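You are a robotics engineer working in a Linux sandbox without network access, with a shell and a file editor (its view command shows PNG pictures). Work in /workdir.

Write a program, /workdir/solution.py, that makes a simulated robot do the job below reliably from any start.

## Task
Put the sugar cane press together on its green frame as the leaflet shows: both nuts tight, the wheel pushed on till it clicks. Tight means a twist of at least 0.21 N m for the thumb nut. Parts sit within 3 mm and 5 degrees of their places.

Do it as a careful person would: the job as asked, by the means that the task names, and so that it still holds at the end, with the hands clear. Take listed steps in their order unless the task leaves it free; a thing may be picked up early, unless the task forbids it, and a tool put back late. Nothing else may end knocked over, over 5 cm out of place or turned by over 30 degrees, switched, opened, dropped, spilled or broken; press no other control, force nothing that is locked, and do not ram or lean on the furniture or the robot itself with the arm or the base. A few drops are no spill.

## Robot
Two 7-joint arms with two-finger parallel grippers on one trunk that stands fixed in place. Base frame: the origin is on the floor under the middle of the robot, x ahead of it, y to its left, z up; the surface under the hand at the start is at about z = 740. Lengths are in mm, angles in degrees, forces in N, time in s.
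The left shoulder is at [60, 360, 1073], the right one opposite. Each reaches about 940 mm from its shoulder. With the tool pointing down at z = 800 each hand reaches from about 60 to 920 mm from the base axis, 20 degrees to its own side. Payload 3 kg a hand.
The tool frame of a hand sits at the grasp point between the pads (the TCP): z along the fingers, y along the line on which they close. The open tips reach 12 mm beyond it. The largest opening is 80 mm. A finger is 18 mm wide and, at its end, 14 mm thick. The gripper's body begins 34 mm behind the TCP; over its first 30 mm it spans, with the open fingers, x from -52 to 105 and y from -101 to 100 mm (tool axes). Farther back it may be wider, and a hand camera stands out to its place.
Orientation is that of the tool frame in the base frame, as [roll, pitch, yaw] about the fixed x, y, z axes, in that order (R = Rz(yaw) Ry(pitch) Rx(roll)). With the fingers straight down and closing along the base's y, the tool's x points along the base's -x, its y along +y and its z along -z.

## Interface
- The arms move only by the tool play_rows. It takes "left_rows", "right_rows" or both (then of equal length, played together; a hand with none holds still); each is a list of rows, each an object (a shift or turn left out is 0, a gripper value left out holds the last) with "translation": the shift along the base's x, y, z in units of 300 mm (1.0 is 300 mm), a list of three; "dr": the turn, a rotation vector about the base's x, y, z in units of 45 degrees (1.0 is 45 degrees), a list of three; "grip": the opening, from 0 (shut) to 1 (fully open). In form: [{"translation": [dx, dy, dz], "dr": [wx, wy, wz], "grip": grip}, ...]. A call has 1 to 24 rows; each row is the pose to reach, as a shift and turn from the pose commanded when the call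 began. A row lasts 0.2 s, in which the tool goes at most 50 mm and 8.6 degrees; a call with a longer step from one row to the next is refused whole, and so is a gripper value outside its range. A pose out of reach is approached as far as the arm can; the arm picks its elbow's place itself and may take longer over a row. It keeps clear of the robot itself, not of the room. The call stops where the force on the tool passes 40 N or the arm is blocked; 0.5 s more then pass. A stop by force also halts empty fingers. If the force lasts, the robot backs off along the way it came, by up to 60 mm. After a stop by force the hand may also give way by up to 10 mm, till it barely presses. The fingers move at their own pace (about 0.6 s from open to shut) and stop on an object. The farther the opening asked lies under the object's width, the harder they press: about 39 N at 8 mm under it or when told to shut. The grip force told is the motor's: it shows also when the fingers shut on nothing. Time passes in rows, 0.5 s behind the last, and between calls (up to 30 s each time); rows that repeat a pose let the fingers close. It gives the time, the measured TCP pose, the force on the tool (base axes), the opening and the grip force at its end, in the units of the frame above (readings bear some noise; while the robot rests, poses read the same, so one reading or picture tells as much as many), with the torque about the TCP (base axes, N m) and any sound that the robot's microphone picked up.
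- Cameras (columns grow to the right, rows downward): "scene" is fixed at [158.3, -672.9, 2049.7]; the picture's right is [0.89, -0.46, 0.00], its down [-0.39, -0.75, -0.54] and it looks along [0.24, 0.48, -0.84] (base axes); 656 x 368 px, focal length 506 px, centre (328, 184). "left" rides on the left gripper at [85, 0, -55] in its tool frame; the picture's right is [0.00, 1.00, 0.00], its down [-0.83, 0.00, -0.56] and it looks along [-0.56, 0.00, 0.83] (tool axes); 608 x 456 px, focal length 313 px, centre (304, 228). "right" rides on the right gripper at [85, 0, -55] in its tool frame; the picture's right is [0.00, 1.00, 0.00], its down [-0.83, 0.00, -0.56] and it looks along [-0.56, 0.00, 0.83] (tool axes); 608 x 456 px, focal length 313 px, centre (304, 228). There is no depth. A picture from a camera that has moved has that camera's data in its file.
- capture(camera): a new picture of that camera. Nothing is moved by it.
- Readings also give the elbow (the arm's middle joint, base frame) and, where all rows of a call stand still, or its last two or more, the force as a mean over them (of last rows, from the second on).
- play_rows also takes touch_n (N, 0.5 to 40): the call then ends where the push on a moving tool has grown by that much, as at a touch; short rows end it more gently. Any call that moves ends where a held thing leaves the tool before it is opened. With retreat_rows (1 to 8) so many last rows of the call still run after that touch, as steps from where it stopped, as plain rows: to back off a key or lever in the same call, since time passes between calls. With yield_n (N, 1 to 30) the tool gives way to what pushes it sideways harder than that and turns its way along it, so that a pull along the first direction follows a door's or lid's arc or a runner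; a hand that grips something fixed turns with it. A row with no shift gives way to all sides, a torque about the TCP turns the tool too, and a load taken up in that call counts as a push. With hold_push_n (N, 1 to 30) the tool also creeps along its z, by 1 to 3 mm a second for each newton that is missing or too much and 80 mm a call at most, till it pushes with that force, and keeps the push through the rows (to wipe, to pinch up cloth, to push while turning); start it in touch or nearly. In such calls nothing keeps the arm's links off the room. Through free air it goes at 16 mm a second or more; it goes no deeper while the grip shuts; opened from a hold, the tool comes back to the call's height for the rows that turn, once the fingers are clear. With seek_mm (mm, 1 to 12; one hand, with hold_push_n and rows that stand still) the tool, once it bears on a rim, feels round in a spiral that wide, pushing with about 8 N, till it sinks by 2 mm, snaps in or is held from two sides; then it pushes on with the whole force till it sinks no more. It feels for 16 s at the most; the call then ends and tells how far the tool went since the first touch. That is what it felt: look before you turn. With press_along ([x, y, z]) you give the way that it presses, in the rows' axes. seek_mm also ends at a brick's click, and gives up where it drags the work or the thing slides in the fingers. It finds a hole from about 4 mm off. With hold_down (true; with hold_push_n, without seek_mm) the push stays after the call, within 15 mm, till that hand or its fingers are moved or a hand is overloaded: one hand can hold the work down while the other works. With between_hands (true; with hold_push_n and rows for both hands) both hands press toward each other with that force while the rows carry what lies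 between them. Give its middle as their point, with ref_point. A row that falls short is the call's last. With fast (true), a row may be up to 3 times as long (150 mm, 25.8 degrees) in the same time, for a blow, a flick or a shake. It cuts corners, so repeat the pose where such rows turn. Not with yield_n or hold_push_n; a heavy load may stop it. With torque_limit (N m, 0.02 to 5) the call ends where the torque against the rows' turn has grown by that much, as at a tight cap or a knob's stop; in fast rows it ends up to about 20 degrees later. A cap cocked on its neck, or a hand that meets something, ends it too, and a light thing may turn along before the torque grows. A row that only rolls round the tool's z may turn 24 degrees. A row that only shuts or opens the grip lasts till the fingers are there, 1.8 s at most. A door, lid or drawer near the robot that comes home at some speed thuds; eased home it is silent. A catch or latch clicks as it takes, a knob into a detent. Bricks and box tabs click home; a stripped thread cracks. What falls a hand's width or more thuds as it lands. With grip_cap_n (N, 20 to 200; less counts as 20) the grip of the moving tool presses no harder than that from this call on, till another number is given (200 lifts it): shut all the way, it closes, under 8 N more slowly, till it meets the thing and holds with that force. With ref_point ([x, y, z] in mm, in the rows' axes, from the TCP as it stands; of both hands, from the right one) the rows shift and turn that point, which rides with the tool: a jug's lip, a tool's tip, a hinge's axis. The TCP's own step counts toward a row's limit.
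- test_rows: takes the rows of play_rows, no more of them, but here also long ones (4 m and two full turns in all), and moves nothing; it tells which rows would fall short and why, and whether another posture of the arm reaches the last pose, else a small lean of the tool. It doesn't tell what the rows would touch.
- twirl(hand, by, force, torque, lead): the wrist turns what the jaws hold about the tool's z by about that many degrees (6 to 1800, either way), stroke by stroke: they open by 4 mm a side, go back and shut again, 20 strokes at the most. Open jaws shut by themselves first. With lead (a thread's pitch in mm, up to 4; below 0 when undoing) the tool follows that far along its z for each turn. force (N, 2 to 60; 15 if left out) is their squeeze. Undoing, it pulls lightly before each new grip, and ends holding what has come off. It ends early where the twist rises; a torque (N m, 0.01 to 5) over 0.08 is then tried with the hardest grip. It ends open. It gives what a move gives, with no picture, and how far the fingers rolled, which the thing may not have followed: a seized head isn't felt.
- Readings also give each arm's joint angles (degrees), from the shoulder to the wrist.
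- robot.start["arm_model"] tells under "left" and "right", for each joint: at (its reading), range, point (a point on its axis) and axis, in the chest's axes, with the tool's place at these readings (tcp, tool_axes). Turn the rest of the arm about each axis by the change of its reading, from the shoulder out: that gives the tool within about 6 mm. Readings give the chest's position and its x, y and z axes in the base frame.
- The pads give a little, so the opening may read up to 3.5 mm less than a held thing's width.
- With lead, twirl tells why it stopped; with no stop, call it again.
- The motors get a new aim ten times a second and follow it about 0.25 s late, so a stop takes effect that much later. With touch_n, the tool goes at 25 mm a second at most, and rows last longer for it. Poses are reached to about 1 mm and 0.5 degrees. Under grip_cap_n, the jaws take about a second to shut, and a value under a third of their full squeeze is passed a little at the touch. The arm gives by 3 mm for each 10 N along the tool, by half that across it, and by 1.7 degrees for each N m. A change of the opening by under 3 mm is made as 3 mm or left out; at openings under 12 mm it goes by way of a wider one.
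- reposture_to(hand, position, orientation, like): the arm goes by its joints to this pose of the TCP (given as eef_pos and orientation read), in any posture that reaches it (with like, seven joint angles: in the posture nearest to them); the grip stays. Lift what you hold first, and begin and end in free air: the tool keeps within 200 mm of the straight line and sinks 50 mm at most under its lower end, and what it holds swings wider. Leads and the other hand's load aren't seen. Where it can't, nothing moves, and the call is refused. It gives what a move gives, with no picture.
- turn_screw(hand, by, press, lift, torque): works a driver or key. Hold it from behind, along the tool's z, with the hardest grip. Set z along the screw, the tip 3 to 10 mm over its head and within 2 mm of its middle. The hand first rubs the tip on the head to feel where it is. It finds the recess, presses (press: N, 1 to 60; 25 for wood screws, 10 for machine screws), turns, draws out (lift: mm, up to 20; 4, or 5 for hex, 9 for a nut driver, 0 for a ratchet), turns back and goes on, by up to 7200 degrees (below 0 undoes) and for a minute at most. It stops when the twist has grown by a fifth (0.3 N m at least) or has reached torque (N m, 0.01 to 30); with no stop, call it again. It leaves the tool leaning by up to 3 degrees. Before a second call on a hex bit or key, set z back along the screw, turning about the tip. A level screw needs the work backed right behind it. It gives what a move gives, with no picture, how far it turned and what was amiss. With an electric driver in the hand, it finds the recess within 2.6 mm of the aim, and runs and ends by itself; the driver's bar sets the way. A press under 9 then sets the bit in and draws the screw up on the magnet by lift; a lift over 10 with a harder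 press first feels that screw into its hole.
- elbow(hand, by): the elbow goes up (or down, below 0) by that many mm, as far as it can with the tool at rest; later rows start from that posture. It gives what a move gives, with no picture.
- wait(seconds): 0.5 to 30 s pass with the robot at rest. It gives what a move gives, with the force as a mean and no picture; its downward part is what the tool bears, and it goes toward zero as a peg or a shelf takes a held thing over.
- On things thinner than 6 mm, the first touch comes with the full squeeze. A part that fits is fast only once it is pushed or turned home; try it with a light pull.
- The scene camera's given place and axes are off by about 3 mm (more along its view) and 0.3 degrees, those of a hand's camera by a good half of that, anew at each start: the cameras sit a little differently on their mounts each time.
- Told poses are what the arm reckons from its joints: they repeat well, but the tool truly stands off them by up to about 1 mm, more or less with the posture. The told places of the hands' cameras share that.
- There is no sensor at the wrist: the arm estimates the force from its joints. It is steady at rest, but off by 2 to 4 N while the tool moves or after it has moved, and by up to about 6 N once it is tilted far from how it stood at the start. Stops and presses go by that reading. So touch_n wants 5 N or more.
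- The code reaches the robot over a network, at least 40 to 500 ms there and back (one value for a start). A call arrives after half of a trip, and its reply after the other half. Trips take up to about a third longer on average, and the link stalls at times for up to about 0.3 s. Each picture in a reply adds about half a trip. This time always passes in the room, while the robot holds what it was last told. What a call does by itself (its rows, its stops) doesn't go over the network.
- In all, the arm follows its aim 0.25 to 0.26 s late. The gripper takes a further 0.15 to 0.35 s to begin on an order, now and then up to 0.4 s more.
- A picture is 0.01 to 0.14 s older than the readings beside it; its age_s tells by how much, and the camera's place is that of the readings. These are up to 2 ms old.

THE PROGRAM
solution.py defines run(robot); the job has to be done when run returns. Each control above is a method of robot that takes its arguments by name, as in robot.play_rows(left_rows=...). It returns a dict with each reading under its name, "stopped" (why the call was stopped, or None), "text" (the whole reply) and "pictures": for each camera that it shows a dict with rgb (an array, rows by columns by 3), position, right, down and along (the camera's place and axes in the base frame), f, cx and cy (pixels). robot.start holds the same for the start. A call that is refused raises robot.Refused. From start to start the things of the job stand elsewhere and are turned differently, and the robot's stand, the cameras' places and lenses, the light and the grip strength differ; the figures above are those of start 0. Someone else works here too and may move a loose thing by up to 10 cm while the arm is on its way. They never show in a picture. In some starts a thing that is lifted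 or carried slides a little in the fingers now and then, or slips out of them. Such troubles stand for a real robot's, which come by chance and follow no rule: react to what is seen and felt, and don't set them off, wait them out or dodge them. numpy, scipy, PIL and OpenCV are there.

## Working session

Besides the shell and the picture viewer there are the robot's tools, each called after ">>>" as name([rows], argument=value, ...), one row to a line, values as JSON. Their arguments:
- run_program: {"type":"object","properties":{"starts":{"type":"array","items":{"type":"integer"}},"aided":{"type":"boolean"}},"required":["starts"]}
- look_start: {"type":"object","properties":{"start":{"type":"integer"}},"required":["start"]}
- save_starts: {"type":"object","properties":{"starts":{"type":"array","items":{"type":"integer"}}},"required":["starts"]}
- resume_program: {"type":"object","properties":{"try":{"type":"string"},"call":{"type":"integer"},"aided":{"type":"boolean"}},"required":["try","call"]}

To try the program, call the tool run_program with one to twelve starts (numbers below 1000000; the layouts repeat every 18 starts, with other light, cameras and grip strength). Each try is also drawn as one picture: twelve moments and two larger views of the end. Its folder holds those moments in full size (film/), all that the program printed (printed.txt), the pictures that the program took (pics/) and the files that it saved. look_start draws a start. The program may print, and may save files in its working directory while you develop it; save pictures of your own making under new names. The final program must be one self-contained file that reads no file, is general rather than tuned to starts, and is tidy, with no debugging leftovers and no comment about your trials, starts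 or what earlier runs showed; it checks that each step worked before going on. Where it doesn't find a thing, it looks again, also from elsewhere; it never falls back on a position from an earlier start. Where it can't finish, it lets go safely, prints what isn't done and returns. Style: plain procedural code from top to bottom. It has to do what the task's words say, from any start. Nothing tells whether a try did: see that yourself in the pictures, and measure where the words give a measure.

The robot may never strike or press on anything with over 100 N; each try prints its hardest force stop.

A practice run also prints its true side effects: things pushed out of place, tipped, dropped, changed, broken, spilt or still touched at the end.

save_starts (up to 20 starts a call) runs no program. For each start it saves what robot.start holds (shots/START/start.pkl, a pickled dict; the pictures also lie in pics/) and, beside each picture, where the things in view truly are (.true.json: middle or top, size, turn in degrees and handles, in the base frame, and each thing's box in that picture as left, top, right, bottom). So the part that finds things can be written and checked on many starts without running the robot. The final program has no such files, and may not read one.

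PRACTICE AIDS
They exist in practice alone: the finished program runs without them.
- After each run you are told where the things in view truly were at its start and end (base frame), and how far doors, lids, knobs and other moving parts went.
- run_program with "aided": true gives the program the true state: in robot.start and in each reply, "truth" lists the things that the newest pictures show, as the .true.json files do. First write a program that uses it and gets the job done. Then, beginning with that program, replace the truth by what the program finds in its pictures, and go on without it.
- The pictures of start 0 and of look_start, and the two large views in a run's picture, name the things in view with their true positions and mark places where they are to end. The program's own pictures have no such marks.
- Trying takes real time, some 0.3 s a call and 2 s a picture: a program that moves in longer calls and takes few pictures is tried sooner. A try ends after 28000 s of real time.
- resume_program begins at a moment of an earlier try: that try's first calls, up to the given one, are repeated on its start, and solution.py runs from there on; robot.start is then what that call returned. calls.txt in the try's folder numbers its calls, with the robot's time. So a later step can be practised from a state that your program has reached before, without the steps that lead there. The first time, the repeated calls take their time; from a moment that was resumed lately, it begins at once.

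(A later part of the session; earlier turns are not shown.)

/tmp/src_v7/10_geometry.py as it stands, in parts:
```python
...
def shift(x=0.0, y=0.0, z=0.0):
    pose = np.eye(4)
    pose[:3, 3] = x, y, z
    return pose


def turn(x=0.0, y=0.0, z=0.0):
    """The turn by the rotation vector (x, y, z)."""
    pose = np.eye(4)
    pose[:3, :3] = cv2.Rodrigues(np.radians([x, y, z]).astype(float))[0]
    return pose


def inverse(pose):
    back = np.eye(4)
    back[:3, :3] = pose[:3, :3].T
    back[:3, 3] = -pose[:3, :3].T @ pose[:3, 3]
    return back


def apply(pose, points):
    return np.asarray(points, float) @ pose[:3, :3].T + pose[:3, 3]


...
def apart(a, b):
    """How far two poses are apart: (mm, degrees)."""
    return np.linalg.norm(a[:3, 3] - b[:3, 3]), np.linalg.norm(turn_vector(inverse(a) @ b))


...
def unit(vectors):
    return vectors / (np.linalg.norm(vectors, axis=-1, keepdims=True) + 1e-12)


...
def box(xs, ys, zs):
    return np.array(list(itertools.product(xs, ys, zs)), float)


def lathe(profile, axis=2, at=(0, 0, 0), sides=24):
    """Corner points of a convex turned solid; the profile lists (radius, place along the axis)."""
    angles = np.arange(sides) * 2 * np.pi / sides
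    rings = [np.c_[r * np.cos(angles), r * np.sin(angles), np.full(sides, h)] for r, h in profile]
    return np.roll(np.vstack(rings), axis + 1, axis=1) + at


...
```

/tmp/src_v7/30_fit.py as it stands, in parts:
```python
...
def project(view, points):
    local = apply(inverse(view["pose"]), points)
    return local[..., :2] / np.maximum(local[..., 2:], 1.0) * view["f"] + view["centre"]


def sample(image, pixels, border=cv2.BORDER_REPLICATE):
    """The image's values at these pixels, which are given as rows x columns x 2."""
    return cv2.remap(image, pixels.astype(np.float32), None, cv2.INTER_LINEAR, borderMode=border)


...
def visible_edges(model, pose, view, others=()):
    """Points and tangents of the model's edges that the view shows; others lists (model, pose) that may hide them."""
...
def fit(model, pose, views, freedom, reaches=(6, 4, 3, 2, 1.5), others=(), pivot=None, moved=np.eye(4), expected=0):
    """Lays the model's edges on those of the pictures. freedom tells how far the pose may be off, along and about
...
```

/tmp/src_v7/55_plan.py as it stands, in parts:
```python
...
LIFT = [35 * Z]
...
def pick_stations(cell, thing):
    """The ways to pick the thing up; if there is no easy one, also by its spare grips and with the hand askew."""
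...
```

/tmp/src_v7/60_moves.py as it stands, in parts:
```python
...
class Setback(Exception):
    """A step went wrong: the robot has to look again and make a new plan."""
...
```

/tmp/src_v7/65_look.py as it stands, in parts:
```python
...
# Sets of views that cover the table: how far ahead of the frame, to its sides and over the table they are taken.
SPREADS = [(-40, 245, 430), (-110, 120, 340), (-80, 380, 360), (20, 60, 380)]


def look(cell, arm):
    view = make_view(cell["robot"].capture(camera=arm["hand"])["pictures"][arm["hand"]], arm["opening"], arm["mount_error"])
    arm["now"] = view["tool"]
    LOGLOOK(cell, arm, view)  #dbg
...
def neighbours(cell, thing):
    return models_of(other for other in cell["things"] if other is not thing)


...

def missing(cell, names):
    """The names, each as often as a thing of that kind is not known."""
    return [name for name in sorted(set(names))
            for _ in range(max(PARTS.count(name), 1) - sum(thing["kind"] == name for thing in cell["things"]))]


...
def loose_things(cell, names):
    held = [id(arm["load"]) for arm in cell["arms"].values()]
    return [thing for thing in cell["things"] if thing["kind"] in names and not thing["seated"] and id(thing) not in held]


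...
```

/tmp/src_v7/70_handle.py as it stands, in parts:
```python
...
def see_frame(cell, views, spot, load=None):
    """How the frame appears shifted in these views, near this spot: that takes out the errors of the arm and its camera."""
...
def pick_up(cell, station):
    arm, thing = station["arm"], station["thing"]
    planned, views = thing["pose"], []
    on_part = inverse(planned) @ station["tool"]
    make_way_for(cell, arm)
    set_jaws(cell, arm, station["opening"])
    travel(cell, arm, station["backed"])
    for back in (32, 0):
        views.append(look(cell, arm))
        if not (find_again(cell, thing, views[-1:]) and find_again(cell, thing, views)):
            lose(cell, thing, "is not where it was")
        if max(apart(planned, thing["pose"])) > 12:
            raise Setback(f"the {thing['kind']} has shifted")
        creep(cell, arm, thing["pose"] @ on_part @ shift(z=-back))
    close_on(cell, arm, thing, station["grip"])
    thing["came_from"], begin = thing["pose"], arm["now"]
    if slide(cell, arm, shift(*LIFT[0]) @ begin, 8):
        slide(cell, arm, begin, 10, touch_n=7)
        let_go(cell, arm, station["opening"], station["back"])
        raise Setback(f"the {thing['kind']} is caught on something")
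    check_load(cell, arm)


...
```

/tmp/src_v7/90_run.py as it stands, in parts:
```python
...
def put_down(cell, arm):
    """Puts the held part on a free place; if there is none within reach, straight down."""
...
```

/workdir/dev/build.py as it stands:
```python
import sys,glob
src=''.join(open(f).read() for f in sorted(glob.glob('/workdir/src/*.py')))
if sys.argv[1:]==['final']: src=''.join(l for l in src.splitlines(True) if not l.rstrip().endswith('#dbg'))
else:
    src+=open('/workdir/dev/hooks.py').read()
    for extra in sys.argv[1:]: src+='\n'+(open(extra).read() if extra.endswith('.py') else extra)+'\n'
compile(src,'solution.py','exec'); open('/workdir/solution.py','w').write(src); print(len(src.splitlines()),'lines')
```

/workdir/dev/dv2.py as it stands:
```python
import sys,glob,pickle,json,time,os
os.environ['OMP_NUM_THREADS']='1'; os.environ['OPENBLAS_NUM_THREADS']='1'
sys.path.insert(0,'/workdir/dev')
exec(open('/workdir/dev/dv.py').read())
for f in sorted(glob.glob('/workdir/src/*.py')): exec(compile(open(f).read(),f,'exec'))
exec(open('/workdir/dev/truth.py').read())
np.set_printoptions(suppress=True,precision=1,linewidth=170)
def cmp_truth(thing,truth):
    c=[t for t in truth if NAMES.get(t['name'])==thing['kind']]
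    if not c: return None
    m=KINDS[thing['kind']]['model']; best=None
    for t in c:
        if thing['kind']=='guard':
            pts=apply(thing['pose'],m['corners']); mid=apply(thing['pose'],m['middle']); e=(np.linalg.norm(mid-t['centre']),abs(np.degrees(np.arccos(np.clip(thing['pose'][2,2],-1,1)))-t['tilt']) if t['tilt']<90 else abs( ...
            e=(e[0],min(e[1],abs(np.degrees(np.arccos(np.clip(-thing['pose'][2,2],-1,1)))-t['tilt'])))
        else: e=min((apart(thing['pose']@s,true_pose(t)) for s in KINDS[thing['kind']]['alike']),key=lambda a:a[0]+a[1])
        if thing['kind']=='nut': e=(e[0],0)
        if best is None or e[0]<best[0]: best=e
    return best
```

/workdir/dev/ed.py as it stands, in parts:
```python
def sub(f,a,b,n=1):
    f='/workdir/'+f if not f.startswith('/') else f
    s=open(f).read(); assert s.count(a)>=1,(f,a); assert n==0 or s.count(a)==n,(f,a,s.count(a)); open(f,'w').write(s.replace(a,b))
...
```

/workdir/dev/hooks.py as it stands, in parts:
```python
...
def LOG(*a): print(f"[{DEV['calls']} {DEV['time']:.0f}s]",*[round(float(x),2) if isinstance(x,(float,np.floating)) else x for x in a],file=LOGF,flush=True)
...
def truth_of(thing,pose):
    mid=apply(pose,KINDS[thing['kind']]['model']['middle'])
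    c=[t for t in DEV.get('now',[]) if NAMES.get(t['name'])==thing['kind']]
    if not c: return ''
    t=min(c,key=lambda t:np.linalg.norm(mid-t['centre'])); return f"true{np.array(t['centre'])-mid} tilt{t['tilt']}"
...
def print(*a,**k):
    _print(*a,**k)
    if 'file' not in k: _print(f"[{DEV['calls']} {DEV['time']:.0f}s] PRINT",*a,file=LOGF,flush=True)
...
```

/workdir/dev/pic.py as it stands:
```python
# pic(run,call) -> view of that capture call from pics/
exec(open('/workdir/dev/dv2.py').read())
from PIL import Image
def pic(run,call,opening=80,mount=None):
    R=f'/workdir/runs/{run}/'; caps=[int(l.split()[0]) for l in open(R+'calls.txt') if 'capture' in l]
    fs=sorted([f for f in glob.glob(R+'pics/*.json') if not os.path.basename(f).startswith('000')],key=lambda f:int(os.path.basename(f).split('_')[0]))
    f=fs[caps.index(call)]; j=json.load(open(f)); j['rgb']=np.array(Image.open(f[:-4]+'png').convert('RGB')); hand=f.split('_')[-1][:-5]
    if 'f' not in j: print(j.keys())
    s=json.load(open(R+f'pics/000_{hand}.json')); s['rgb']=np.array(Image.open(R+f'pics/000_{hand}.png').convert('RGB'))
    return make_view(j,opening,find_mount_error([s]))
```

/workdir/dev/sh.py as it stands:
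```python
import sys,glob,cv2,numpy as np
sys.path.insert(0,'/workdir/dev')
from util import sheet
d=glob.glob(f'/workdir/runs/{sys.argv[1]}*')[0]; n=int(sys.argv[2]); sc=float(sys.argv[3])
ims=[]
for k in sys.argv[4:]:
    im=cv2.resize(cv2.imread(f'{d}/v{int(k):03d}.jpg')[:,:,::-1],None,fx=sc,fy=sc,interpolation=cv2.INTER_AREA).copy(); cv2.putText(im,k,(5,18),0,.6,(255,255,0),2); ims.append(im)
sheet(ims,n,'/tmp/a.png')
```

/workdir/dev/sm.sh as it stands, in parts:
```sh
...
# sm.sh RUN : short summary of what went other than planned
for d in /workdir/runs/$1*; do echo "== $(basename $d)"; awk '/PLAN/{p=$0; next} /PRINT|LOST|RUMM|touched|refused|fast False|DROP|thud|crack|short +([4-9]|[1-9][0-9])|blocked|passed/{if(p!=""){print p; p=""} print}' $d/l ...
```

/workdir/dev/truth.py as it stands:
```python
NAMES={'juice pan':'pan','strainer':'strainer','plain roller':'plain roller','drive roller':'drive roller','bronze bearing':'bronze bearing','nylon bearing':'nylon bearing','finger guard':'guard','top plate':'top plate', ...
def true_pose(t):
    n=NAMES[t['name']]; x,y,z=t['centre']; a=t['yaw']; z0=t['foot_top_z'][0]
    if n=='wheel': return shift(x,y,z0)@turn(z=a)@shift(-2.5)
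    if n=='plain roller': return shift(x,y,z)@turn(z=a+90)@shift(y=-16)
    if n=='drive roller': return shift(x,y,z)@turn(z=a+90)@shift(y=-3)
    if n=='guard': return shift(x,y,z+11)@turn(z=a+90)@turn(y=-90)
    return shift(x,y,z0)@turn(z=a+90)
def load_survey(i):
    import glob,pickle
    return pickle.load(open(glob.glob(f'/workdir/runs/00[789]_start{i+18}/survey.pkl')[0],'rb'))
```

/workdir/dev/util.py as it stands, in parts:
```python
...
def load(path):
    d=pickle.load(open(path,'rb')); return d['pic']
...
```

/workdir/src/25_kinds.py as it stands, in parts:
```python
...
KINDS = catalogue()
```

```bash
cd /workdir && cat > /tmp/t15.py <<'EOF'
exec(open('/workdir/dev/pic.py').read())
import re
np.set_printoptions(precision=0,suppress=True,linewidth=200)
FLAT={'nylon bearing':box(range(-10,11),(-5,0,5),(29,)),'nut':np.vstack([lathe([(r,16)],sides=16) for r in np.arange(7,12.1,1)])}
def rough(v,P,pts):
    t=np.log(v['tone'].mean(2)+20); g=np.hypot(cv2.Sobel(t,-1,1,0),cv2.Sobel(t,-1,0,1))/8*100
    px=project(v,apply(P,pts)); ok=sample(v['blind'].astype(np.float32),px[None])[0]==0
    return sample(g,px[None])[0][ok]
out={}; tiles={}
for run in sorted(glob.glob('runs/02[678]_*')):
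    last=[]
    for l in open(run+'/log.txt'):
        m=re.match(r'\[(\d+) \d+s\]\s+(again|hold) (nylon bearing|nut) ',l)
        if not m: last=[]; continue
        if m[2]=='again': last.append(int(m[1])); continue
        if len(last)==4 and os.path.exists(f'{run}/h{int(m[1]):03d}.pkl'):
            h=pickle.load(open(f'{run}/h{int(m[1]):03d}.pkl','rb')); P=shift(*-LIFT[0])@h['pose']
            if P[2,2]>.95:
                v=pic(run[5:],last[-1],h['opening']+14); mod=KINDS[m[3]]['model']
                P,s=fit(mod,P,[v],np.array([3,3,1,.5,.5,3]),(5,3,2,1.5)); r=rough(v,P,FLAT[m[3]])
                val=np.percentile(r,[50,85,95]); out.setdefault(m[3],[]).append((val[2],run[5:],last[-1],val,len(r)))
                c=project(v,apply(P,mod['middle'])).astype(int); tiles[run[5:],last[-1]]=cv2.resize(np.pad(v['rgb'],((60,60),(60,60),(0,0)))[c[1]:c[1]+120,c[0]:c[0]+120],None,fx=1.6,fy=1.6)
        last=[]
rows=[]
for k,o in out.items():
    o.sort(key=lambda e:-e[0]); print(k,len(o))
    for e in o[:7]: print('  ',*e[1:])
    rows.append(np.hstack([tiles[e[1],e[2]] for e in o[:7]]))
Image.fromarray(np.vstack(rows)).save('/tmp/a.png')
EOF
time python /tmp/t15.py
```

```text
nylon bearing 46
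   028_start113 347 [2. 3. 8.] 63
   028_start113 388 [2. 4. 7.] 63
   026_start80 189 [1. 2. 4.] 63
   026_start82 261 [1. 2. 3.] 63
   026_start84 308 [1. 2. 3.] 63
   026_start82 232 [1. 2. 3.] 63
   028_start119 324 [1. 2. 2.] 63
nut 48
   028_start104 421 [1. 2. 5.] 96
   026_start84 427 [2. 4. 4.] 96
   028_start119 446 [1. 3. 4.] 96
   027_start96 405 [2. 3. 4.] 96
   026_start82 413 [2. 2. 3.] 96
   028_start115 576 [1. 2. 3.] 96
   028_start115 600 [2. 2. 3.] 96
real	0m22.481s
user	0m21.800s
sys	0m0.456s
```

View /tmp/a.png

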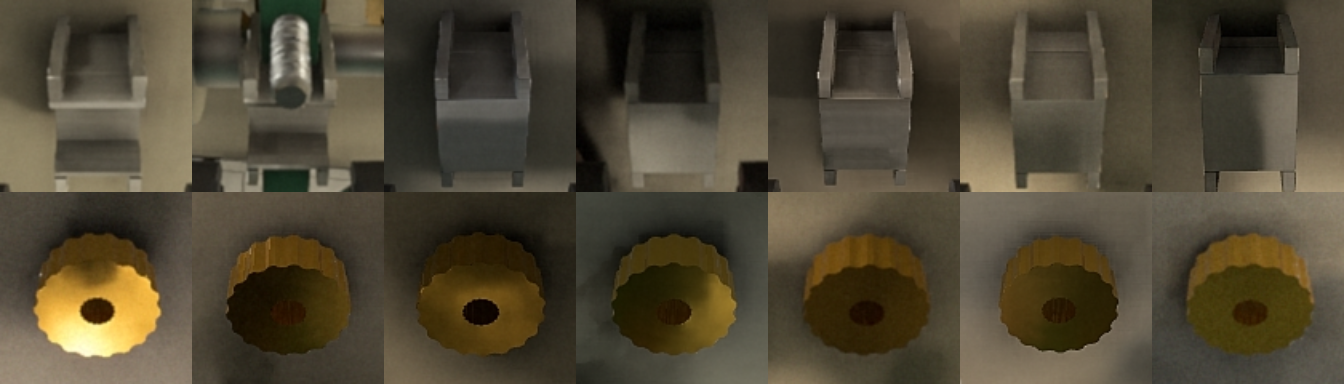

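```bash
cd /workdir && python - <<'EOF'
s=open('/tmp/t15.py').read()
a=s.index("FLAT="); b=s.index("out={}")
s=s[:a]+'''LINE=np.linspace(-10.2,10.2,28)
FLAT={'nylon bearing':np.array([box(LINE,(y,),(29,)) for y in range(-6,7,2)]),'nut':np.array([apply(turn(z=a),box(LINE,(7,),(16,))) for a in range(0,360,45)])}
def rough(v,P,pts):
    t=np.log(sample(v['tone'],project(v,apply(P,pts))).mean(2)+20)
    d=t[:,2:]-t[:,:-2]
    return 100*np.array([np.median(np.abs(d).max(1)),np.median(np.ptp(d,axis=1)),np.median(np.abs(d[:,2:]-d[:,:-2]).max(1))])
'''+s[b:]
s=s.replace("val=np.percentile(r,[50,85,95]);","val=r;")
open('/tmp/t15.py','w').write(s)
EOF
python /tmp/t15.py
```

```text
nylon bearing 46
   028_start113 347 [22. 31. 27.] 3
   028_start113 388 [19. 31. 17.] 3
   026_start80 189 [13. 14.  9.] 3
   026_start84 308 [ 7. 12.  8.] 3
   028_start115 41 [5. 8. 6.] 3
   028_start104 309 [6. 8. 6.] 3
   028_start115 332 [5. 9. 6.] 3
nut 48
   026_start84 427 [12. 18. 15.] 3
   027_start103 18 [ 7. 12. 11.] 3
   028_start115 622 [ 7. 13. 10.] 3
   028_start115 600 [ 7. 11. 10.] 3
   027_start103 448 [ 5. 10. 10.] 3
   026_start82 17 [ 6. 11. 10.] 3
   026_start82 413 [ 6. 10.  9.] 3
```

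```bash
cd /workdir && python - <<'EOF'
exec(open('dev/ed.py').read())
sub('src/65_look.py','''def missing(cell, names):''','''def tell_top(thing, view):
    """Sets which end of a standing nut or nylon bearing is up, if the view looks down on it: the top is smooth, the underside has steps."""
    middle = KINDS[thing["kind"]]["model"]["middle"]
    over = shift(*middle) @ turn(x=180) @ shift(*-middle)
    upright = thing["pose"] if thing["pose"][2, 2] > 0 else thing["pose"] @ over
    if upright[2, 2] > 0.9 and unit(view["pose"][:3, 3] - upright[:3, 3])[2] > 0.6:
        shade = np.log(sample(view["tone"], project(view, apply(upright, TOP_LINES[thing["kind"]]))).mean(2) + 20)
        stepped = np.median(np.ptp(shade[:, 2:] - shade[:, :-2], axis=1)) > 0.22
        LOG("top", thing["kind"], np.median(np.ptp(shade[:, 2:] - shade[:, :-2], axis=1)), thing["pose"][2, 2])  #dbg
        thing.update(pose=upright @ over if stepped else upright, fallen=thing["fallen"] or stepped)


def missing(cell, names):''')
sub('src/65_look.py','''(20, 60, 380)]
''','''(20, 60, 380)]
# Lines across the tops of the parts that have much the same outline when they stand on their heads.
ACROSS = np.linspace(-10.2, 10.2, 28)
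TOP_LINES = {"nylon bearing": np.array([box(ACROSS, (y,), (29,)) for y in range(-6, 7, 2)]),
             "nut": np.array([apply(turn(z=a), box(ACROSS, (7,), (16,))) for a in range(0, 360, 45)])}
''')
sub('src/70_handle.py','''        if max(apart(planned, thing["pose"])) > 12:
            raise Setback(f"the {thing['kind']} has shifted")''','''        if not back and thing["kind"] in cell["fallen"] & set(TOP_LINES):
            tell_top(thing, views[-1])
        if max(apart(planned, thing["pose"])) > 12:
            raise Setback(f"the {thing['kind']} does not lie as it seemed to")''')
EOF
cat dev/t_fall.py; sed -n 1,120p src/55_plan.py
```

```text
# offline: SEED N names -> plans from fallen lies till seated
exec(open('/workdir/dev/t_plan.py').read().split("if __name__")[0])
rng=np.random.default_rng(int(sys.argv[1])); names=sys.argv[3:]
def lie(t): return t['pose'][2,:3].round().astype(int).tolist()
for k in range(int(sys.argv[2])):
    i=int(rng.integers(18)); cell=mkcell(i); name=names[k%len(names)]; t=[t for t in cell['things'] if t['kind']==name][0]; F=cell['frame']['pose']; what=KINDS[name]
    cell,seat=at_its_turn(cell,t); m=what['model']
    for o in cell['things']: o.setdefault('seated',True); o.setdefault('fallen',False)
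    flat=cKDTree(room_of(cell,[o for o in cell['things'] if o is not t])['points'][:,:2]); falls=what['falls'][len(what['rests']):] or what['falls']
    rest=falls[(k//len(names))%len(falls)]
    for _ in range(200):
        t['pose']=F@shift(*rng.normal(size=2)*(140,200)+(-30,0))@turn(z=rng.uniform(0,360))@rest; sk=apply(t['pose'],m['skin'])
        if flat.query(sk[:,:2])[0].min()>2 and sk[:,0].min()>cell['table']['low'][0] and np.abs(sk[:,1]-F[1,3]).max()<600: break
    t['fallen']=True; out=[f"{i} {name} {apply(inverse(F),t['pose'][:3,3])[:2].round()} {lie(t)}"]; t0=time.time()
    for step in range(5):
        plan=seat_plan(cell,[t],seat)
        righting=t['fallen'] and (not plan or 'meeting' in plan) and name!='guard' and park_plan(cell,t,1)
        if plan and not righting: out.append('SEAT '+pdesc(plan)); break
        plan=righting or freeing_plan(cell,t,seat)
        if not plan: out.append('STUCK'); break
        o=plan['pick']['thing']; o['pose']=place=plan['put']['rest']; o['fallen']=o['fallen'] and bool(place[2,:3]@KINDS[o['kind']]['rests'][0][2,:3]<0.9)
        out.append(f"{'' if o is t else o['kind']} {pdesc(plan)} sl{apart(place,plan['put']['place'])[1]:.0f} {lie(o)}")
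    else: out.append('LOOP')
    print(' | '.join(out),f'{time.time()-t0:.0f}s',flush=True)


# ---------------------------------------------------------------- choosing hands, grips and postures

BACK_OFFS = (110, 50)
LIFT = [35 * Z]
AWKWARD = 7.5


def stations(cell, thing, places, stops, ways, skews=(0 * X,)):
    """The ways in which a hand can hold the thing at one of these places (pose, cost), by one of these grips.
    Open, it comes or leaves along its fingers; shut, it comes or leaves by the stops, which are shifts in the base frame."""
    what, others = KINDS[thing["kind"]], [other for other in cell["things"] if other is not thing]
    room, offers, around = room_of(cell, others), [], []
    lifts = [shift(*lift) for leg in zip(stops, [*stops[1:], 0.1 * stops[-1]]) for lift in marks_between(*leg, 30)]
    for place, _ in places:
        near = room["tree"].query_ball_point(place[:3, 3], what["model"]["radius"] + 220)
        around.append(dict(room, points=room["points"][near]))
    for grip, skew in itertools.product({grip["number"]: grip for grip in ways}.values(), skews):
        openings = grip["openings"][:1 if skew.any() else None]
        shut, opened = hand_blocks(grip["width"]), [hand_blocks(opening) for opening, _ in openings]
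        for ((place, cost), near), same in itertools.product(zip(places, around), what["alike"]):
            tool = place @ same @ grip["pose"] @ turn(*skew)
            if tool[2, 2] > 0.1 or hand_gaps(near, opened[-1], [tool], 1)[0] < 0.5:
                continue
            gap = hand_gaps(near, shut, lifts @ tool, 10).min()
            path, best = [tool @ shift(z=-back) for back in (0, 20, 50)], (np.inf, 0)
            for blocks, (opening, own_gap) in zip(opened, openings):
                if gap > 0.5 and 3 / own_gap + 4 / gap < best[0]:
                    least = min(gap, hand_gaps(near, blocks, path, 10).min())
                    best = min(best, (3 / own_gap + 4 / least if least > 0.5 else np.inf, opening), key=lambda entry: entry[0])
            if best[0] < np.inf:
                roomy = hand_gaps(near, opened[0], [tool @ shift(z=-back) for back in (70, 90, 110)], 5).min() > 3
                offers += [dict(thing=thing, grip=grip, place=place, same=same, tool=tool, opening=best[1], back=back,
                                cost=cost + grip["cost"] / 2 + np.abs(skew).sum() / 5 + best[0] + 50 / back) for back in BACK_OFFS[not roomy:]]
    offers = sorted(offers, key=lambda offer: offer["cost"])
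    return [station for arm in cell["arms"].values()
            for station in reachable(room_of(cell, others, [at_home(other_arm(cell, arm))]), arm, offers, stops[0])]


def reachable(room, arm, offers, lift):
    """Those of the first offers that this arm can reach, with its postures when backed off and when lifted; if none, of the next."""
    if not offers:
        return []
    offers, more = offers[:500], offers[500:1500]
    tools = np.array([offer["tool"] for offer in offers])
    postures, costs = postures_for(room, arm, tools)
    costs += (-arm["side"] * tools[:, 1, 3]).clip(0) / 250
    backs = np.array([shift(z=-offer["back"]) for offer in offers])
    ends = [solve_arm(arm, moved, postures, 12, 100) for moved in (tools @ backs, shift(*lift) @ tools)]
    costs += sum(posture_costs(room, arm, *end) for end in ends) / 4
    costs += [2 * arm["failures"].count((offer["thing"]["kind"], offer["grip"]["number"])) for offer in offers]
    return [dict(offer, arm=arm, cost=offer["cost"] + cost, backed=backed, lifted=lifted)
            for offer, cost, backed, lifted in zip(offers, costs, ends[0][0], ends[1][0]) if cost < np.inf] or reachable(room, arm, more, lift)


def pick_stations(cell, thing):
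    """The ways to pick the thing up; if there is no easy one, also by its spare grips and with the hand askew."""
    what, places = KINDS[thing["kind"]], [(thing["pose"], 0)]
    found = stations(cell, thing, places, LIFT, what["grips"] + what["spare"] * thing["fallen"])
    if min([station["cost"] for station in found], default=np.inf) > AWKWARD:
        found += stations(cell, thing, places, LIFT, what["grips"] + what["spare"], what["skews"])
    return found


def seat_stations(cell, thing, seat, ways=None):
    what, seat = KINDS[thing["kind"]], cell["frame"]["pose"] @ seat
    return stations(cell, thing, [(seat @ let, cost) for let, cost in what["lets"]], what["stops"] @ seat[:3, :3].T,
                    [grip for grip in ways or what["grips"] if grip["seats"]])


def cheapest(found):
    """The cheapest station for each hand and grip, the best first."""
    best = {}
    for station in sorted(found, key=lambda station: station["cost"]):
        best.setdefault((station["arm"]["hand"], station["grip"]["number"]), station)
    return best


def best_plan(plans):
    return min(filter(None, plans), key=lambda plan: plan["cost"], default=None)


def direct_plan(picks, puts):
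    """The best pick and put by the same hand and grip, if there is one."""
    puts = cheapest(puts)
    pairs = [(pick, puts[key]) for key, pick in cheapest(picks).items() if key in puts]
    return best_plan(dict(pick=pick, put=put, cost=pick["cost"] + put["cost"] + np.abs(pick["lifted"] - put["lifted"])[2:6].sum() / 150)
                     for pick, put in pairs)


def handover_plan(cell, picks, puts):
    """The best pick by one hand and put by the other, with the way in which they meet, if there is one."""
    pairs = [(pick, put) for pick in cheapest(picks).values() for put in cheapest(puts).values() if pick["arm"] is not put["arm"]]
    plans = []
    for pick, put in sorted(pairs, key=lambda pair: pair[0]["cost"] + pair[1]["cost"])[:150]:
        giver = np.vstack([hand_skin(opening) for opening in (pick["grip"]["width"], pick["opening"])])
        for same in KINDS[pick["thing"]["kind"]]["alike"]:
            between = inverse(pick["grip"]["pose"]) @ inverse(pick["same"]) @ same @ put["grip"]["pose"]
            path = [between @ shift(z=-back) for back in (0, 25, 60)] + [shift(z=back) @ between for back in (25, 60)]
            gap = block_gaps(hand_blocks(put["grip"]["openings"][0][0]), path, giver, 15).min()
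            meeting = gap > 3 and meeting_for(cell, pick, put["arm"], between)
            if meeting:
                plans.append(dict(pick=pick, put=put, meeting=meeting, cost=pick["cost"] + put["cost"] + meeting["cost"] + 12 / gap + 4))
        if len(plans) >= 4:
            break
    return best_plan(plans)


def meeting_for(cell, pick, taker, between):
    """Where two hands can meet, as low as may be, if the taker's tool stands like this to the giver's."""
    thing, giver = pick["thing"], pick["arm"]
    left, right = (Z, between[:3, 2])[::giver["side"]]
    across = unit(right - left + 1e-3 * X)
    up = unit(np.cross(np.cross(across, -left - right + 1e-3 * (X + Y)), across))
    level = np.eye(4)
    level[:3, :3] = np.cross(across, up), across, up
    spots = apply(cell["frame"]["pose"], box((-160, -20, 120), (-320, -210, 0, 210, 320), (130, 200, 270, 340)))
    gives = np.array([shift(*spot) @ turn(*angles) @ level for spot in spots for angles in box((0, 30, -30), (0, -35), (0,))])
    room = room_of(cell, [other for other in cell["things"] if other is not thing])
```

```bash
cd /workdir && cat > /tmp/t16.py <<'EOF'
exec(open('/workdir/dev/pic.py').read())
import dv2; dv2.LOGFRAME=lambda *a:0
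np.set_printoptions(precision=1,suppress=True,linewidth=200)
tiles=[]
for f in sorted(glob.glob('runs/02[678]*/r*.pkl')):
    d=pickle.load(open(f,'rb')); K=d['known']
    if not any(t['kind']=='guard' and t['seated'] for t in K): continue
    cell=dict(things=K,frame=K[0]); st=[t for t in K if t['kind']=='strainer'][0]; m=KINDS['strainer']['model']; F=K[0]['pose']
    for v in d['views']:
        eye=apply(inverse(F),v['pose'][:3,3]); lean=np.degrees(np.arctan2(-105-eye[0],eye[2]-28))
        if abs(lean)>12 or abs(eye[1])>260: continue
        v['tone']=cv2.GaussianBlur((255*(v['rgb']/255)**0.7).astype(np.float32),(0,0),0.6)
        v=dict(v,pose=inverse(see_frame(cell,[v],apply(F,(-90,0,20))))@v['pose'])
        fits=[fit(m,st['pose']@np.eye(4),[v],np.array([5,2,.3,.1,.1,.5]),(2,1.5),neighbours(cell,st),None,shift(x)) for x in (-5,-2.5,0,2.5,5)]
        print(f[5:],v['id'],eye,len(visible_edges(m,st['pose'],v,neighbours(cell,st))[0]),[f'{(p-st["pose"])[0,3]:.1f}:{s:.2f}' for p,s in fits])
        c=project(v,apply(F,(-85,0,28))).astype(int); tiles.append(cv2.resize(np.pad(v['rgb'],((70,70),(70,70),(0,0)))[c[1]:c[1]+140,c[0]:c[0]+140],None,fx=2.5,fy=2.5,interpolation=cv2.INTER_CUBIC))
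Image.fromarray(np.hstack([t for t in tiles if t.shape==(350,350,3)][:5])).save('/tmp/a.png')
EOF
python /tmp/t16.py
```

```text
Traceback (most recent call last):
  File "/tmp/t16.py", line 13, in <module>
    v=dict(v,pose=inverse(see_frame(cell,[v],apply(F,(-90,0,20))))@v['pose'])
                          ~~~~~~~~~^^^^^^^^^^^^^^^^^^^^^^^^^^^^^^
  File "/workdir/src/70_handle.py", line 45, in see_frame
    LOGFRAME(cell, pose, share, views[-1], spot)  #dbg
    ^^^^^^^^
NameError: name 'LOGFRAME' is not defined
```

View /tmp/a.png

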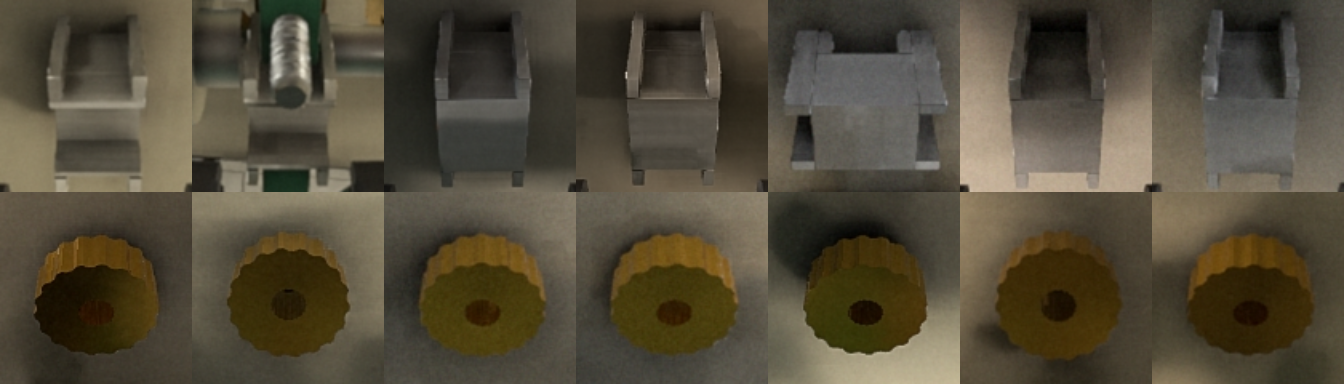

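```bash
cd /workdir && sed -i 's/^import dv2; dv2.LOGFRAME=lambda \*a:0/LOGFRAME=lambda *a:0/' /tmp/t16.py && python /tmp/t16.py
```

```text
026_start84/r513.pkl 509 [-139.    12.9  373.9] 104 ['-5.2:0.81', '1.2:0.84', '1.2:0.84', '1.2:0.85', '6.5:0.75']
027_start97/r486.pkl 482 [-155.9  -95.4  369.3] 101 ['-4.7:0.60', '-2.2:0.71', '0.5:0.77', '2.7:0.81', '5.9:0.80']
028_start104/r415.pkl 411 [ -92.7 -179.5  351.7] 12 ['-4.3:0.50', '-2.0:0.46', '-0.7:0.90', '-0.7:0.90', '-0.7:0.90']
028_start109/r396.pkl 392 [ -65.3 -100.1  429.4] 86 ['-0.1:0.62', '-2.3:0.75', '-2.3:0.75', '1.3:0.57', '4.5:0.69']
028_start109/r501.pkl 495 [ -66.3 -222.3  429.9] 43 ['-0.0:0.61', '-2.9:0.91', '-2.8:0.89', '4.9:0.89', '4.9:0.89']
028_start115/r571.pkl 565 [-83.9 172.9 434.6] 45 ['-4.4:0.60', '-2.1:0.56', '0.7:0.98', '0.7:0.98', '4.8:0.94']
028_start115/r617.pkl 611 [ -87.1 -166.7  427.6] 44 ['-4.4:0.57', '-3.9:0.61', '0.2:0.99', '0.2:0.99', '4.8:0.86']
```

View /tmp/a.png

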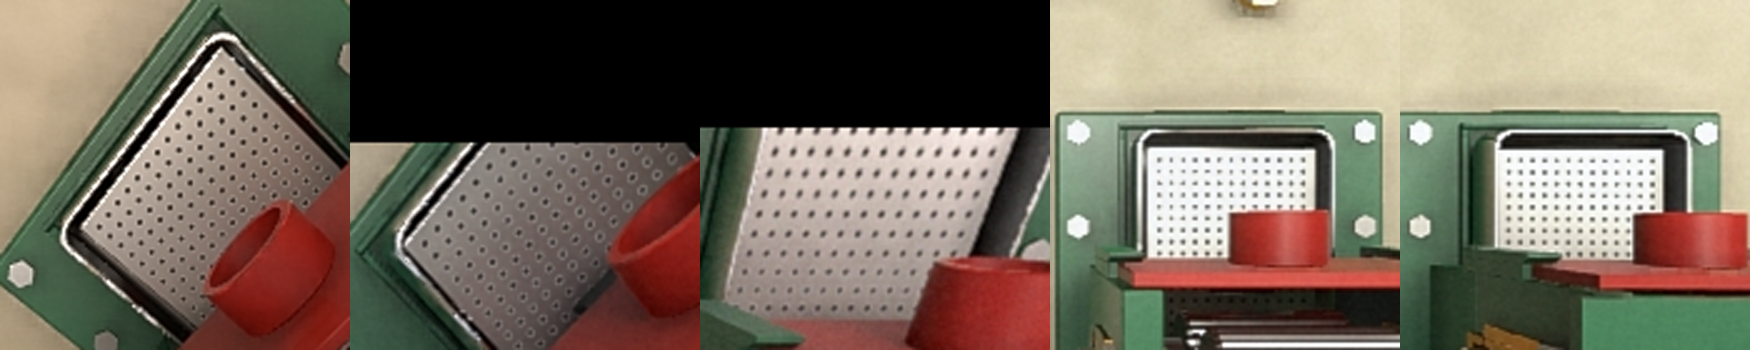

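```bash
cd /workdir && cat > dev/flip.py <<'EOF'
# practice: make the program stand a part on its head unknowingly, then see whether it notices and rights it
STEPS=[STEPS[6],STEPS[10]]
TRICK={}
_try_step=try_step; _tell_top=tell_top
def try_step(cell,name,seat,attempt):
    if name not in TRICK:
        ts=sorted(loose_things(cell,[name]),key=lambda t:min([s['cost'] for s in pick_stations(cell,t)],default=99)); ts[1]['seated']=True; t=ts[0]
        mid=KINDS[name]['model']['middle']; t.update(pose=t['pose']@shift(*mid)@turn(x=180)@shift(*-mid),fallen=True); cell['fallen'].add(name); TRICK[name]=0
    ts=loose_things(cell,[name])
    if ts and ts[0]['pose'][2,2]>.9 and not TRICK[name]: TRICK[name]=1; LOG('PRINT trick done')
    _try_step(cell,name,seat,attempt)
def tell_top(thing,view):
    if TRICK.get(thing['kind']): _tell_top(thing,view)
def fit_in(cell,station,seat):
    arm=station['arm']; t=arm['load']; LOG('PRINT would fit',t['kind'],truth_of(t,t['pose'])); put_down(cell,arm); t['seated']=True
def clear_the_way(cell,name): pass
EOF
python dev/build.py dev/flip.py
```

```text
2096 lines
```

>>> run_program(starts=[121,122,127], aided=true)

```text
start 121: the program ran to its end; ended at 228 s after 95 calls; force stops 0; side effects: none; picture: runs/029_start121/film.png
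truly, at the start (base frame, mm): juice pan middle [438.0, 248.0, 755.0], turned -92.0 degrees; strainer middle [435.0, 450.0, 758.0], turned -133.0 degrees; plain roller middle [565.0, 301.0, 776.0], turned -88.0 degrees; drive roller middle [643.0, 291.0, 776.0], turned -88.0 degrees; bronze bearing middle [340.0, 64.0, 764.0], turned -158.0 degrees; nylon bearing middle [427.0, 149.0, 755.0], turned 128.0 degrees; bronze bearing middle [595.0, -78.0, 764.0], turned 43.0 degrees; nylon bearing middle [506.0, -190.0, 755.0], turned -47.0 degrees; finger guard middle [759.0, -272.0, 755.0], turned -13.0 degrees; top plate middle [309.0, -328.0, 754.0], turned 90.0 degrees; thumb nut middle [552.0, 171.0, 748.0], turned 100.0 degrees; thumb nut middle [633.0, -17.0, 748.0], turned 10.0 degrees; hand wheel middle [501.0, -336.0, 772.0], turned -41.0 degrees; roller rest middle [604.0, 286.0, 759.0], turned -88.0 degrees; guard stand middle [708.0, -305.0, 754.0], turned -56.0 degrees; leaflet middle [810.0, 108.0, 873.0], turned -95.0 degrees
truly, at the end (base frame, mm): juice pan middle [438.0, 248.0, 755.0], turned -92.0 degrees; strainer middle [435.0, 450.0, 758.0], turned -133.0 degrees; plain roller middle [565.0, 301.0, 776.0], turned -88.0 degrees; drive roller middle [643.0, 291.0, 776.0], turned -88.0 degrees; bronze bearing middle [340.0, 64.0, 764.0], turned -158.0 degrees; nylon bearing middle [427.0, 149.0, 755.0], turned 128.0 degrees; bronze bearing middle [595.0, -78.0, 764.0], turned 43.0 degrees; nylon bearing middle [520.0, -171.0, 755.0], turned 45.0 degrees; finger guard middle [759.0, -272.0, 755.0], turned -13.0 degrees; top plate middle [309.0, -328.0, 754.0], turned 90.0 degrees; thumb nut middle [341.0, 370.0, 748.0], turned -155.0 degrees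; thumb nut middle [633.0, -17.0, 748.0], turned 10.0 degrees; hand wheel middle [501.0, -336.0, 772.0], turned -41.0 degrees
Setback: the nylon bearing is not where it was.
All parts of the press are in their places.

start 122: the program ran to its end; ended at 264 s after 99 calls; force stops 0; side effects: none; picture: runs/029_start122/film.png
truly, at the start (base frame, mm): juice pan middle [332.0, 286.0, 755.0], turned 29.0 degrees; strainer middle [364.0, 468.0, 758.0], turned 3.0 degrees; plain roller middle [491.0, 409.0, 776.0], turned -90.0 degrees; drive roller middle [569.0, 396.0, 776.0], turned -90.0 degrees; bronze bearing middle [651.0, -220.0, 764.0], turned -99.0 degrees; nylon bearing middle [261.0, 118.0, 755.0], turned -100.0 degrees; bronze bearing middle [610.0, 90.0, 764.0], turned 69.0 degrees; nylon bearing middle [373.0, -55.0, 755.0], turned -95.0 degrees; finger guard middle [543.0, -231.0, 801.0], turned -86.0 degrees; top plate middle [255.0, -249.0, 754.0], turned -93.0 degrees; thumb nut middle [241.0, 31.0, 748.0], turned -66.0 degrees; thumb nut middle [601.0, 159.0, 748.0], turned -89.0 degrees; hand wheel middle [420.0, -209.0, 772.0], turned -66.0 degrees; guard stand middle [557.0, -231.0, 754.0], turned -86.0 degrees; roller rest middle [530.0, 393.0, 759.0], turned -90.0 degrees
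truly, at the end (base frame, mm): juice pan middle [332.0, 286.0, 755.0], turned 29.0 degrees; strainer middle [364.0, 468.0, 758.0], turned 3.0 degrees; plain roller middle [491.0, 409.0, 776.0], turned -90.0 degrees; drive roller middle [569.0, 396.0, 776.0], turned -90.0 degrees; bronze bearing middle [651.0, -220.0, 764.0], turned -99.0 degrees; nylon bearing middle [261.0, 118.0, 755.0], turned -100.0 degrees; bronze bearing middle [610.0, 90.0, 764.0], turned 69.0 degrees; nylon bearing middle [305.0, -75.0, 755.0], turned 0.0 degrees; finger guard middle [543.0, -231.0, 801.0], turned -86.0 degrees; top plate middle [255.0, -249.0, 754.0], turned -93.0 degrees; thumb nut middle [514.0, 585.0, 748.0], turned 82.0 degrees; thumb nut middle [601.0, 159.0, 748.0], turned -89.0 degrees; hand wheel middle [420.0, -209.0, 772.0], turned -66.0 degrees
Setback: the nylon bearing is not where it was.
All parts of the press are in their places.

start 127: the program ran to its end; ended at 286 s after 103 calls; force stops 0; side effects: none; picture: runs/029_start127/film.png
truly, at the start (base frame, mm): juice pan middle [392.0, 219.0, 755.0], turned -15.0 degrees; strainer middle [379.0, 431.0, 758.0], turned 124.0 degrees; plain roller middle [553.0, 274.0, 776.0], turned -91.0 degrees; drive roller middle [631.0, 260.0, 776.0], turned -91.0 degrees; bronze bearing middle [662.0, 45.0, 764.0], turned 91.0 degrees; nylon bearing middle [571.0, -146.0, 755.0], turned 155.0 degrees; bronze bearing middle [317.0, -72.0, 764.0], turned -11.0 degrees; nylon bearing middle [331.0, -146.0, 755.0], turned 97.0 degrees; finger guard middle [677.0, -186.0, 753.0], turned 89.0 degrees; top plate middle [311.0, -362.0, 754.0], turned -97.0 degrees; thumb nut middle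 [609.0, 96.0, 748.0], turned 175.0 degrees; thumb nut middle [313.0, -17.0, 748.0], turned 77.0 degrees; hand wheel middle [468.0, -347.0, 772.0], turned -60.0 degrees; roller rest middle [591.0, 257.0, 759.0], turned -91.0 degrees; guard stand middle [605.0, -287.0, 754.0], turned -92.0 degrees
truly, at the end (base frame, mm): 
All parts of the press are in their places.
```

```bash
cd /workdir && for s in 121 122 127; do echo == $s; grep -E "PLAN|PRINT|top |RUMM|hold|again" runs/029_start$s/log.txt | awk '/PLAN|PRINT| top |RUMM/{if(l!="")print l; l=""; print; next} /hold/{l=$0} ' | sed 's/ o[0-9]* b[0-9]*//g; s/ cpu[0-9]*//; s/\[[ 0-9.-]*\] 0/ 0/' | cut -c1-110; done
```

```text
== 121
[12 16s] found top plate  0.7
[12 16s] PLAN nylon bearing r#154 c3.2 t0 HAND l#10 c2.4 t0
[18 58s] PRINT Setback: the nylon bearing is not where it was.
[27 72s]   again top plate  0.68 true[1.7 1.4 0.7] tilt0
[27 72s] RUMMAGE nylon bearing [  -8.9 -230.    -1.8] up  0.74 true[2.4 1.4 1.5] tilt0 11s
[27 72s] PLAN nylon bearing r#10 c1.7 t1 > r#10 c2.8 t0
[36 105s]   hold nylon bearing  0.65 true[2.1 0.1 0.8] tilt0
[36 105s] PRINT would fit nylon bearing true[2.1 0.1 0.8] tilt0
[41 116s]   hold nylon bearing  0.85 true[1.6 0.4 0.3] tilt1
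[46 126s] PLAN nut l#19 c5.7 t0 HAND r#0 c3.0 t0
[79 198s]   hold nut  0.47 true[ 1.2 -5.2  1.1] tilt89
[80 202s] PRINT would fit nut true[ 1.2 -5.2  1.1] tilt89
[89 215s]   hold nut  0.47 true[1.4 0.3 5.5] tilt179
[95 228s] PRINT All parts of the press are in their places.
== 122
[12 16s] found top plate  0.7
[12 16s] PLAN nylon bearing r#147 c3.5 t0 HAND l#10 c2.4 t0
[18 58s] PRINT Setback: the nylon bearing is not where it was.
[29 81s]   again top plate  0.66 true[ 0.4 -0.2  1.9] tilt0
[29 81s] RUMMAGE nylon bearing [ -90.9 -144.5   -0.8] up  0.71 true[ 0.2 -1.2  0.6] tilt0 12s
[29 81s] PLAN nylon bearing l#3 c2.0 t2 > l#3 c2.4 t0
[38 120s]   hold nylon bearing  0.84 true[ 0.8 -0.4 -0.3] tilt0
[38 120s] PRINT would fit nylon bearing true[ 0.8 -0.4 -0.3] tilt0
[43 133s]   hold nylon bearing  0.77 true[ 1.2 -0.7  0.2] tilt1
[48 144s] PLAN nut r#19 c7.0 t0 HAND l#1 c2.6 t0
[81 225s]   hold nut  0.47 true[ 0.8  4.8 -0.1] tilt90
[82 230s] PRINT would fit nut true[ 0.8  4.8 -0.1] tilt90
[93 250s]   hold nut  0.44 true[0.9 0.  4.6] tilt179
[99 264s] PRINT All parts of the press are in their places.
== 127
[12 21s] found top plate  0.63
[12 21s] PLAN nylon bearing r#153 c3.6 t15 HAND l#3 c2.4 t0
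[35 128s]   hold nylon bearing  0.69 true[ 0.3 -0.6  0.3] tilt127
[37 136s] PRINT would fit nylon bearing true[ 0.3 -0.6  0.3] tilt127
[51 160s]   hold nylon bearing  0.65 true[-0.9 -0.9  0.8] tilt174
[56 171s] PLAN nut r#26 c4.9 t0 HAND l#0 c2.5 t0
[87 245s]   hold nut  0.33 true[-0.3  5.6  0.6] tilt90
[88 253s] PRINT would fit nut true[-0.3  5.6  0.6] tilt90
[97 269s]   hold nut  0.31 true[-0.1 -1.1  6.9] tilt179
[103 286s] PRINT All parts of the press are in their places.
```

```bash
cd /workdir && awk -F'[][ ]' '$2>=13 && $2<=18' runs/029_start121/log.txt | cut -c1-120; awk -F'[][ ]' '$2>=13 && $2<=18' runs/029_start122/log.txt | cut -c1-120;  python dev/sh.py 029_start121 2 .7 16 18
```

```text
[16 53s]   again nylon bearing [ 0.8  1.  -0.8  0.9  1.1  0.2] 0.39 true[1.7 0.2 1.1] tilt0
[16 53s]   again nylon bearing [-0.   0.1 -0.2 -0.   0.   0. ] 0.39 true[1.8 0.2 1.3] tilt0
[18 58s]   again nylon bearing [ 2.9 -3.6  4.  -2.  -3.3 -1.2] 0.29 true[-1.9  4.3 -2.8] tilt0
[18 58s] PRINT Setback: the nylon bearing is not where it was.
[16 53s]   again nylon bearing [ 1.3 -1.8  3.1  7.6 -0.5 -0.8] 0.37 true[-0.6 -1.8 -2.2] tilt0
[16 53s]   again nylon bearing [ 0.  -0.7  1.5  0.3  0.1  0.1] 0.37 true[-0.6 -1.2 -3.7] tilt0
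[18 58s]   again nylon bearing [-0.3 -0.6 -0.2  8.7 -1.9 -0.7] 0.29 true[-0.8 -2.8 -4. ] tilt0
[18 58s] PRINT Setback: the nylon bearing is not where it was.
```

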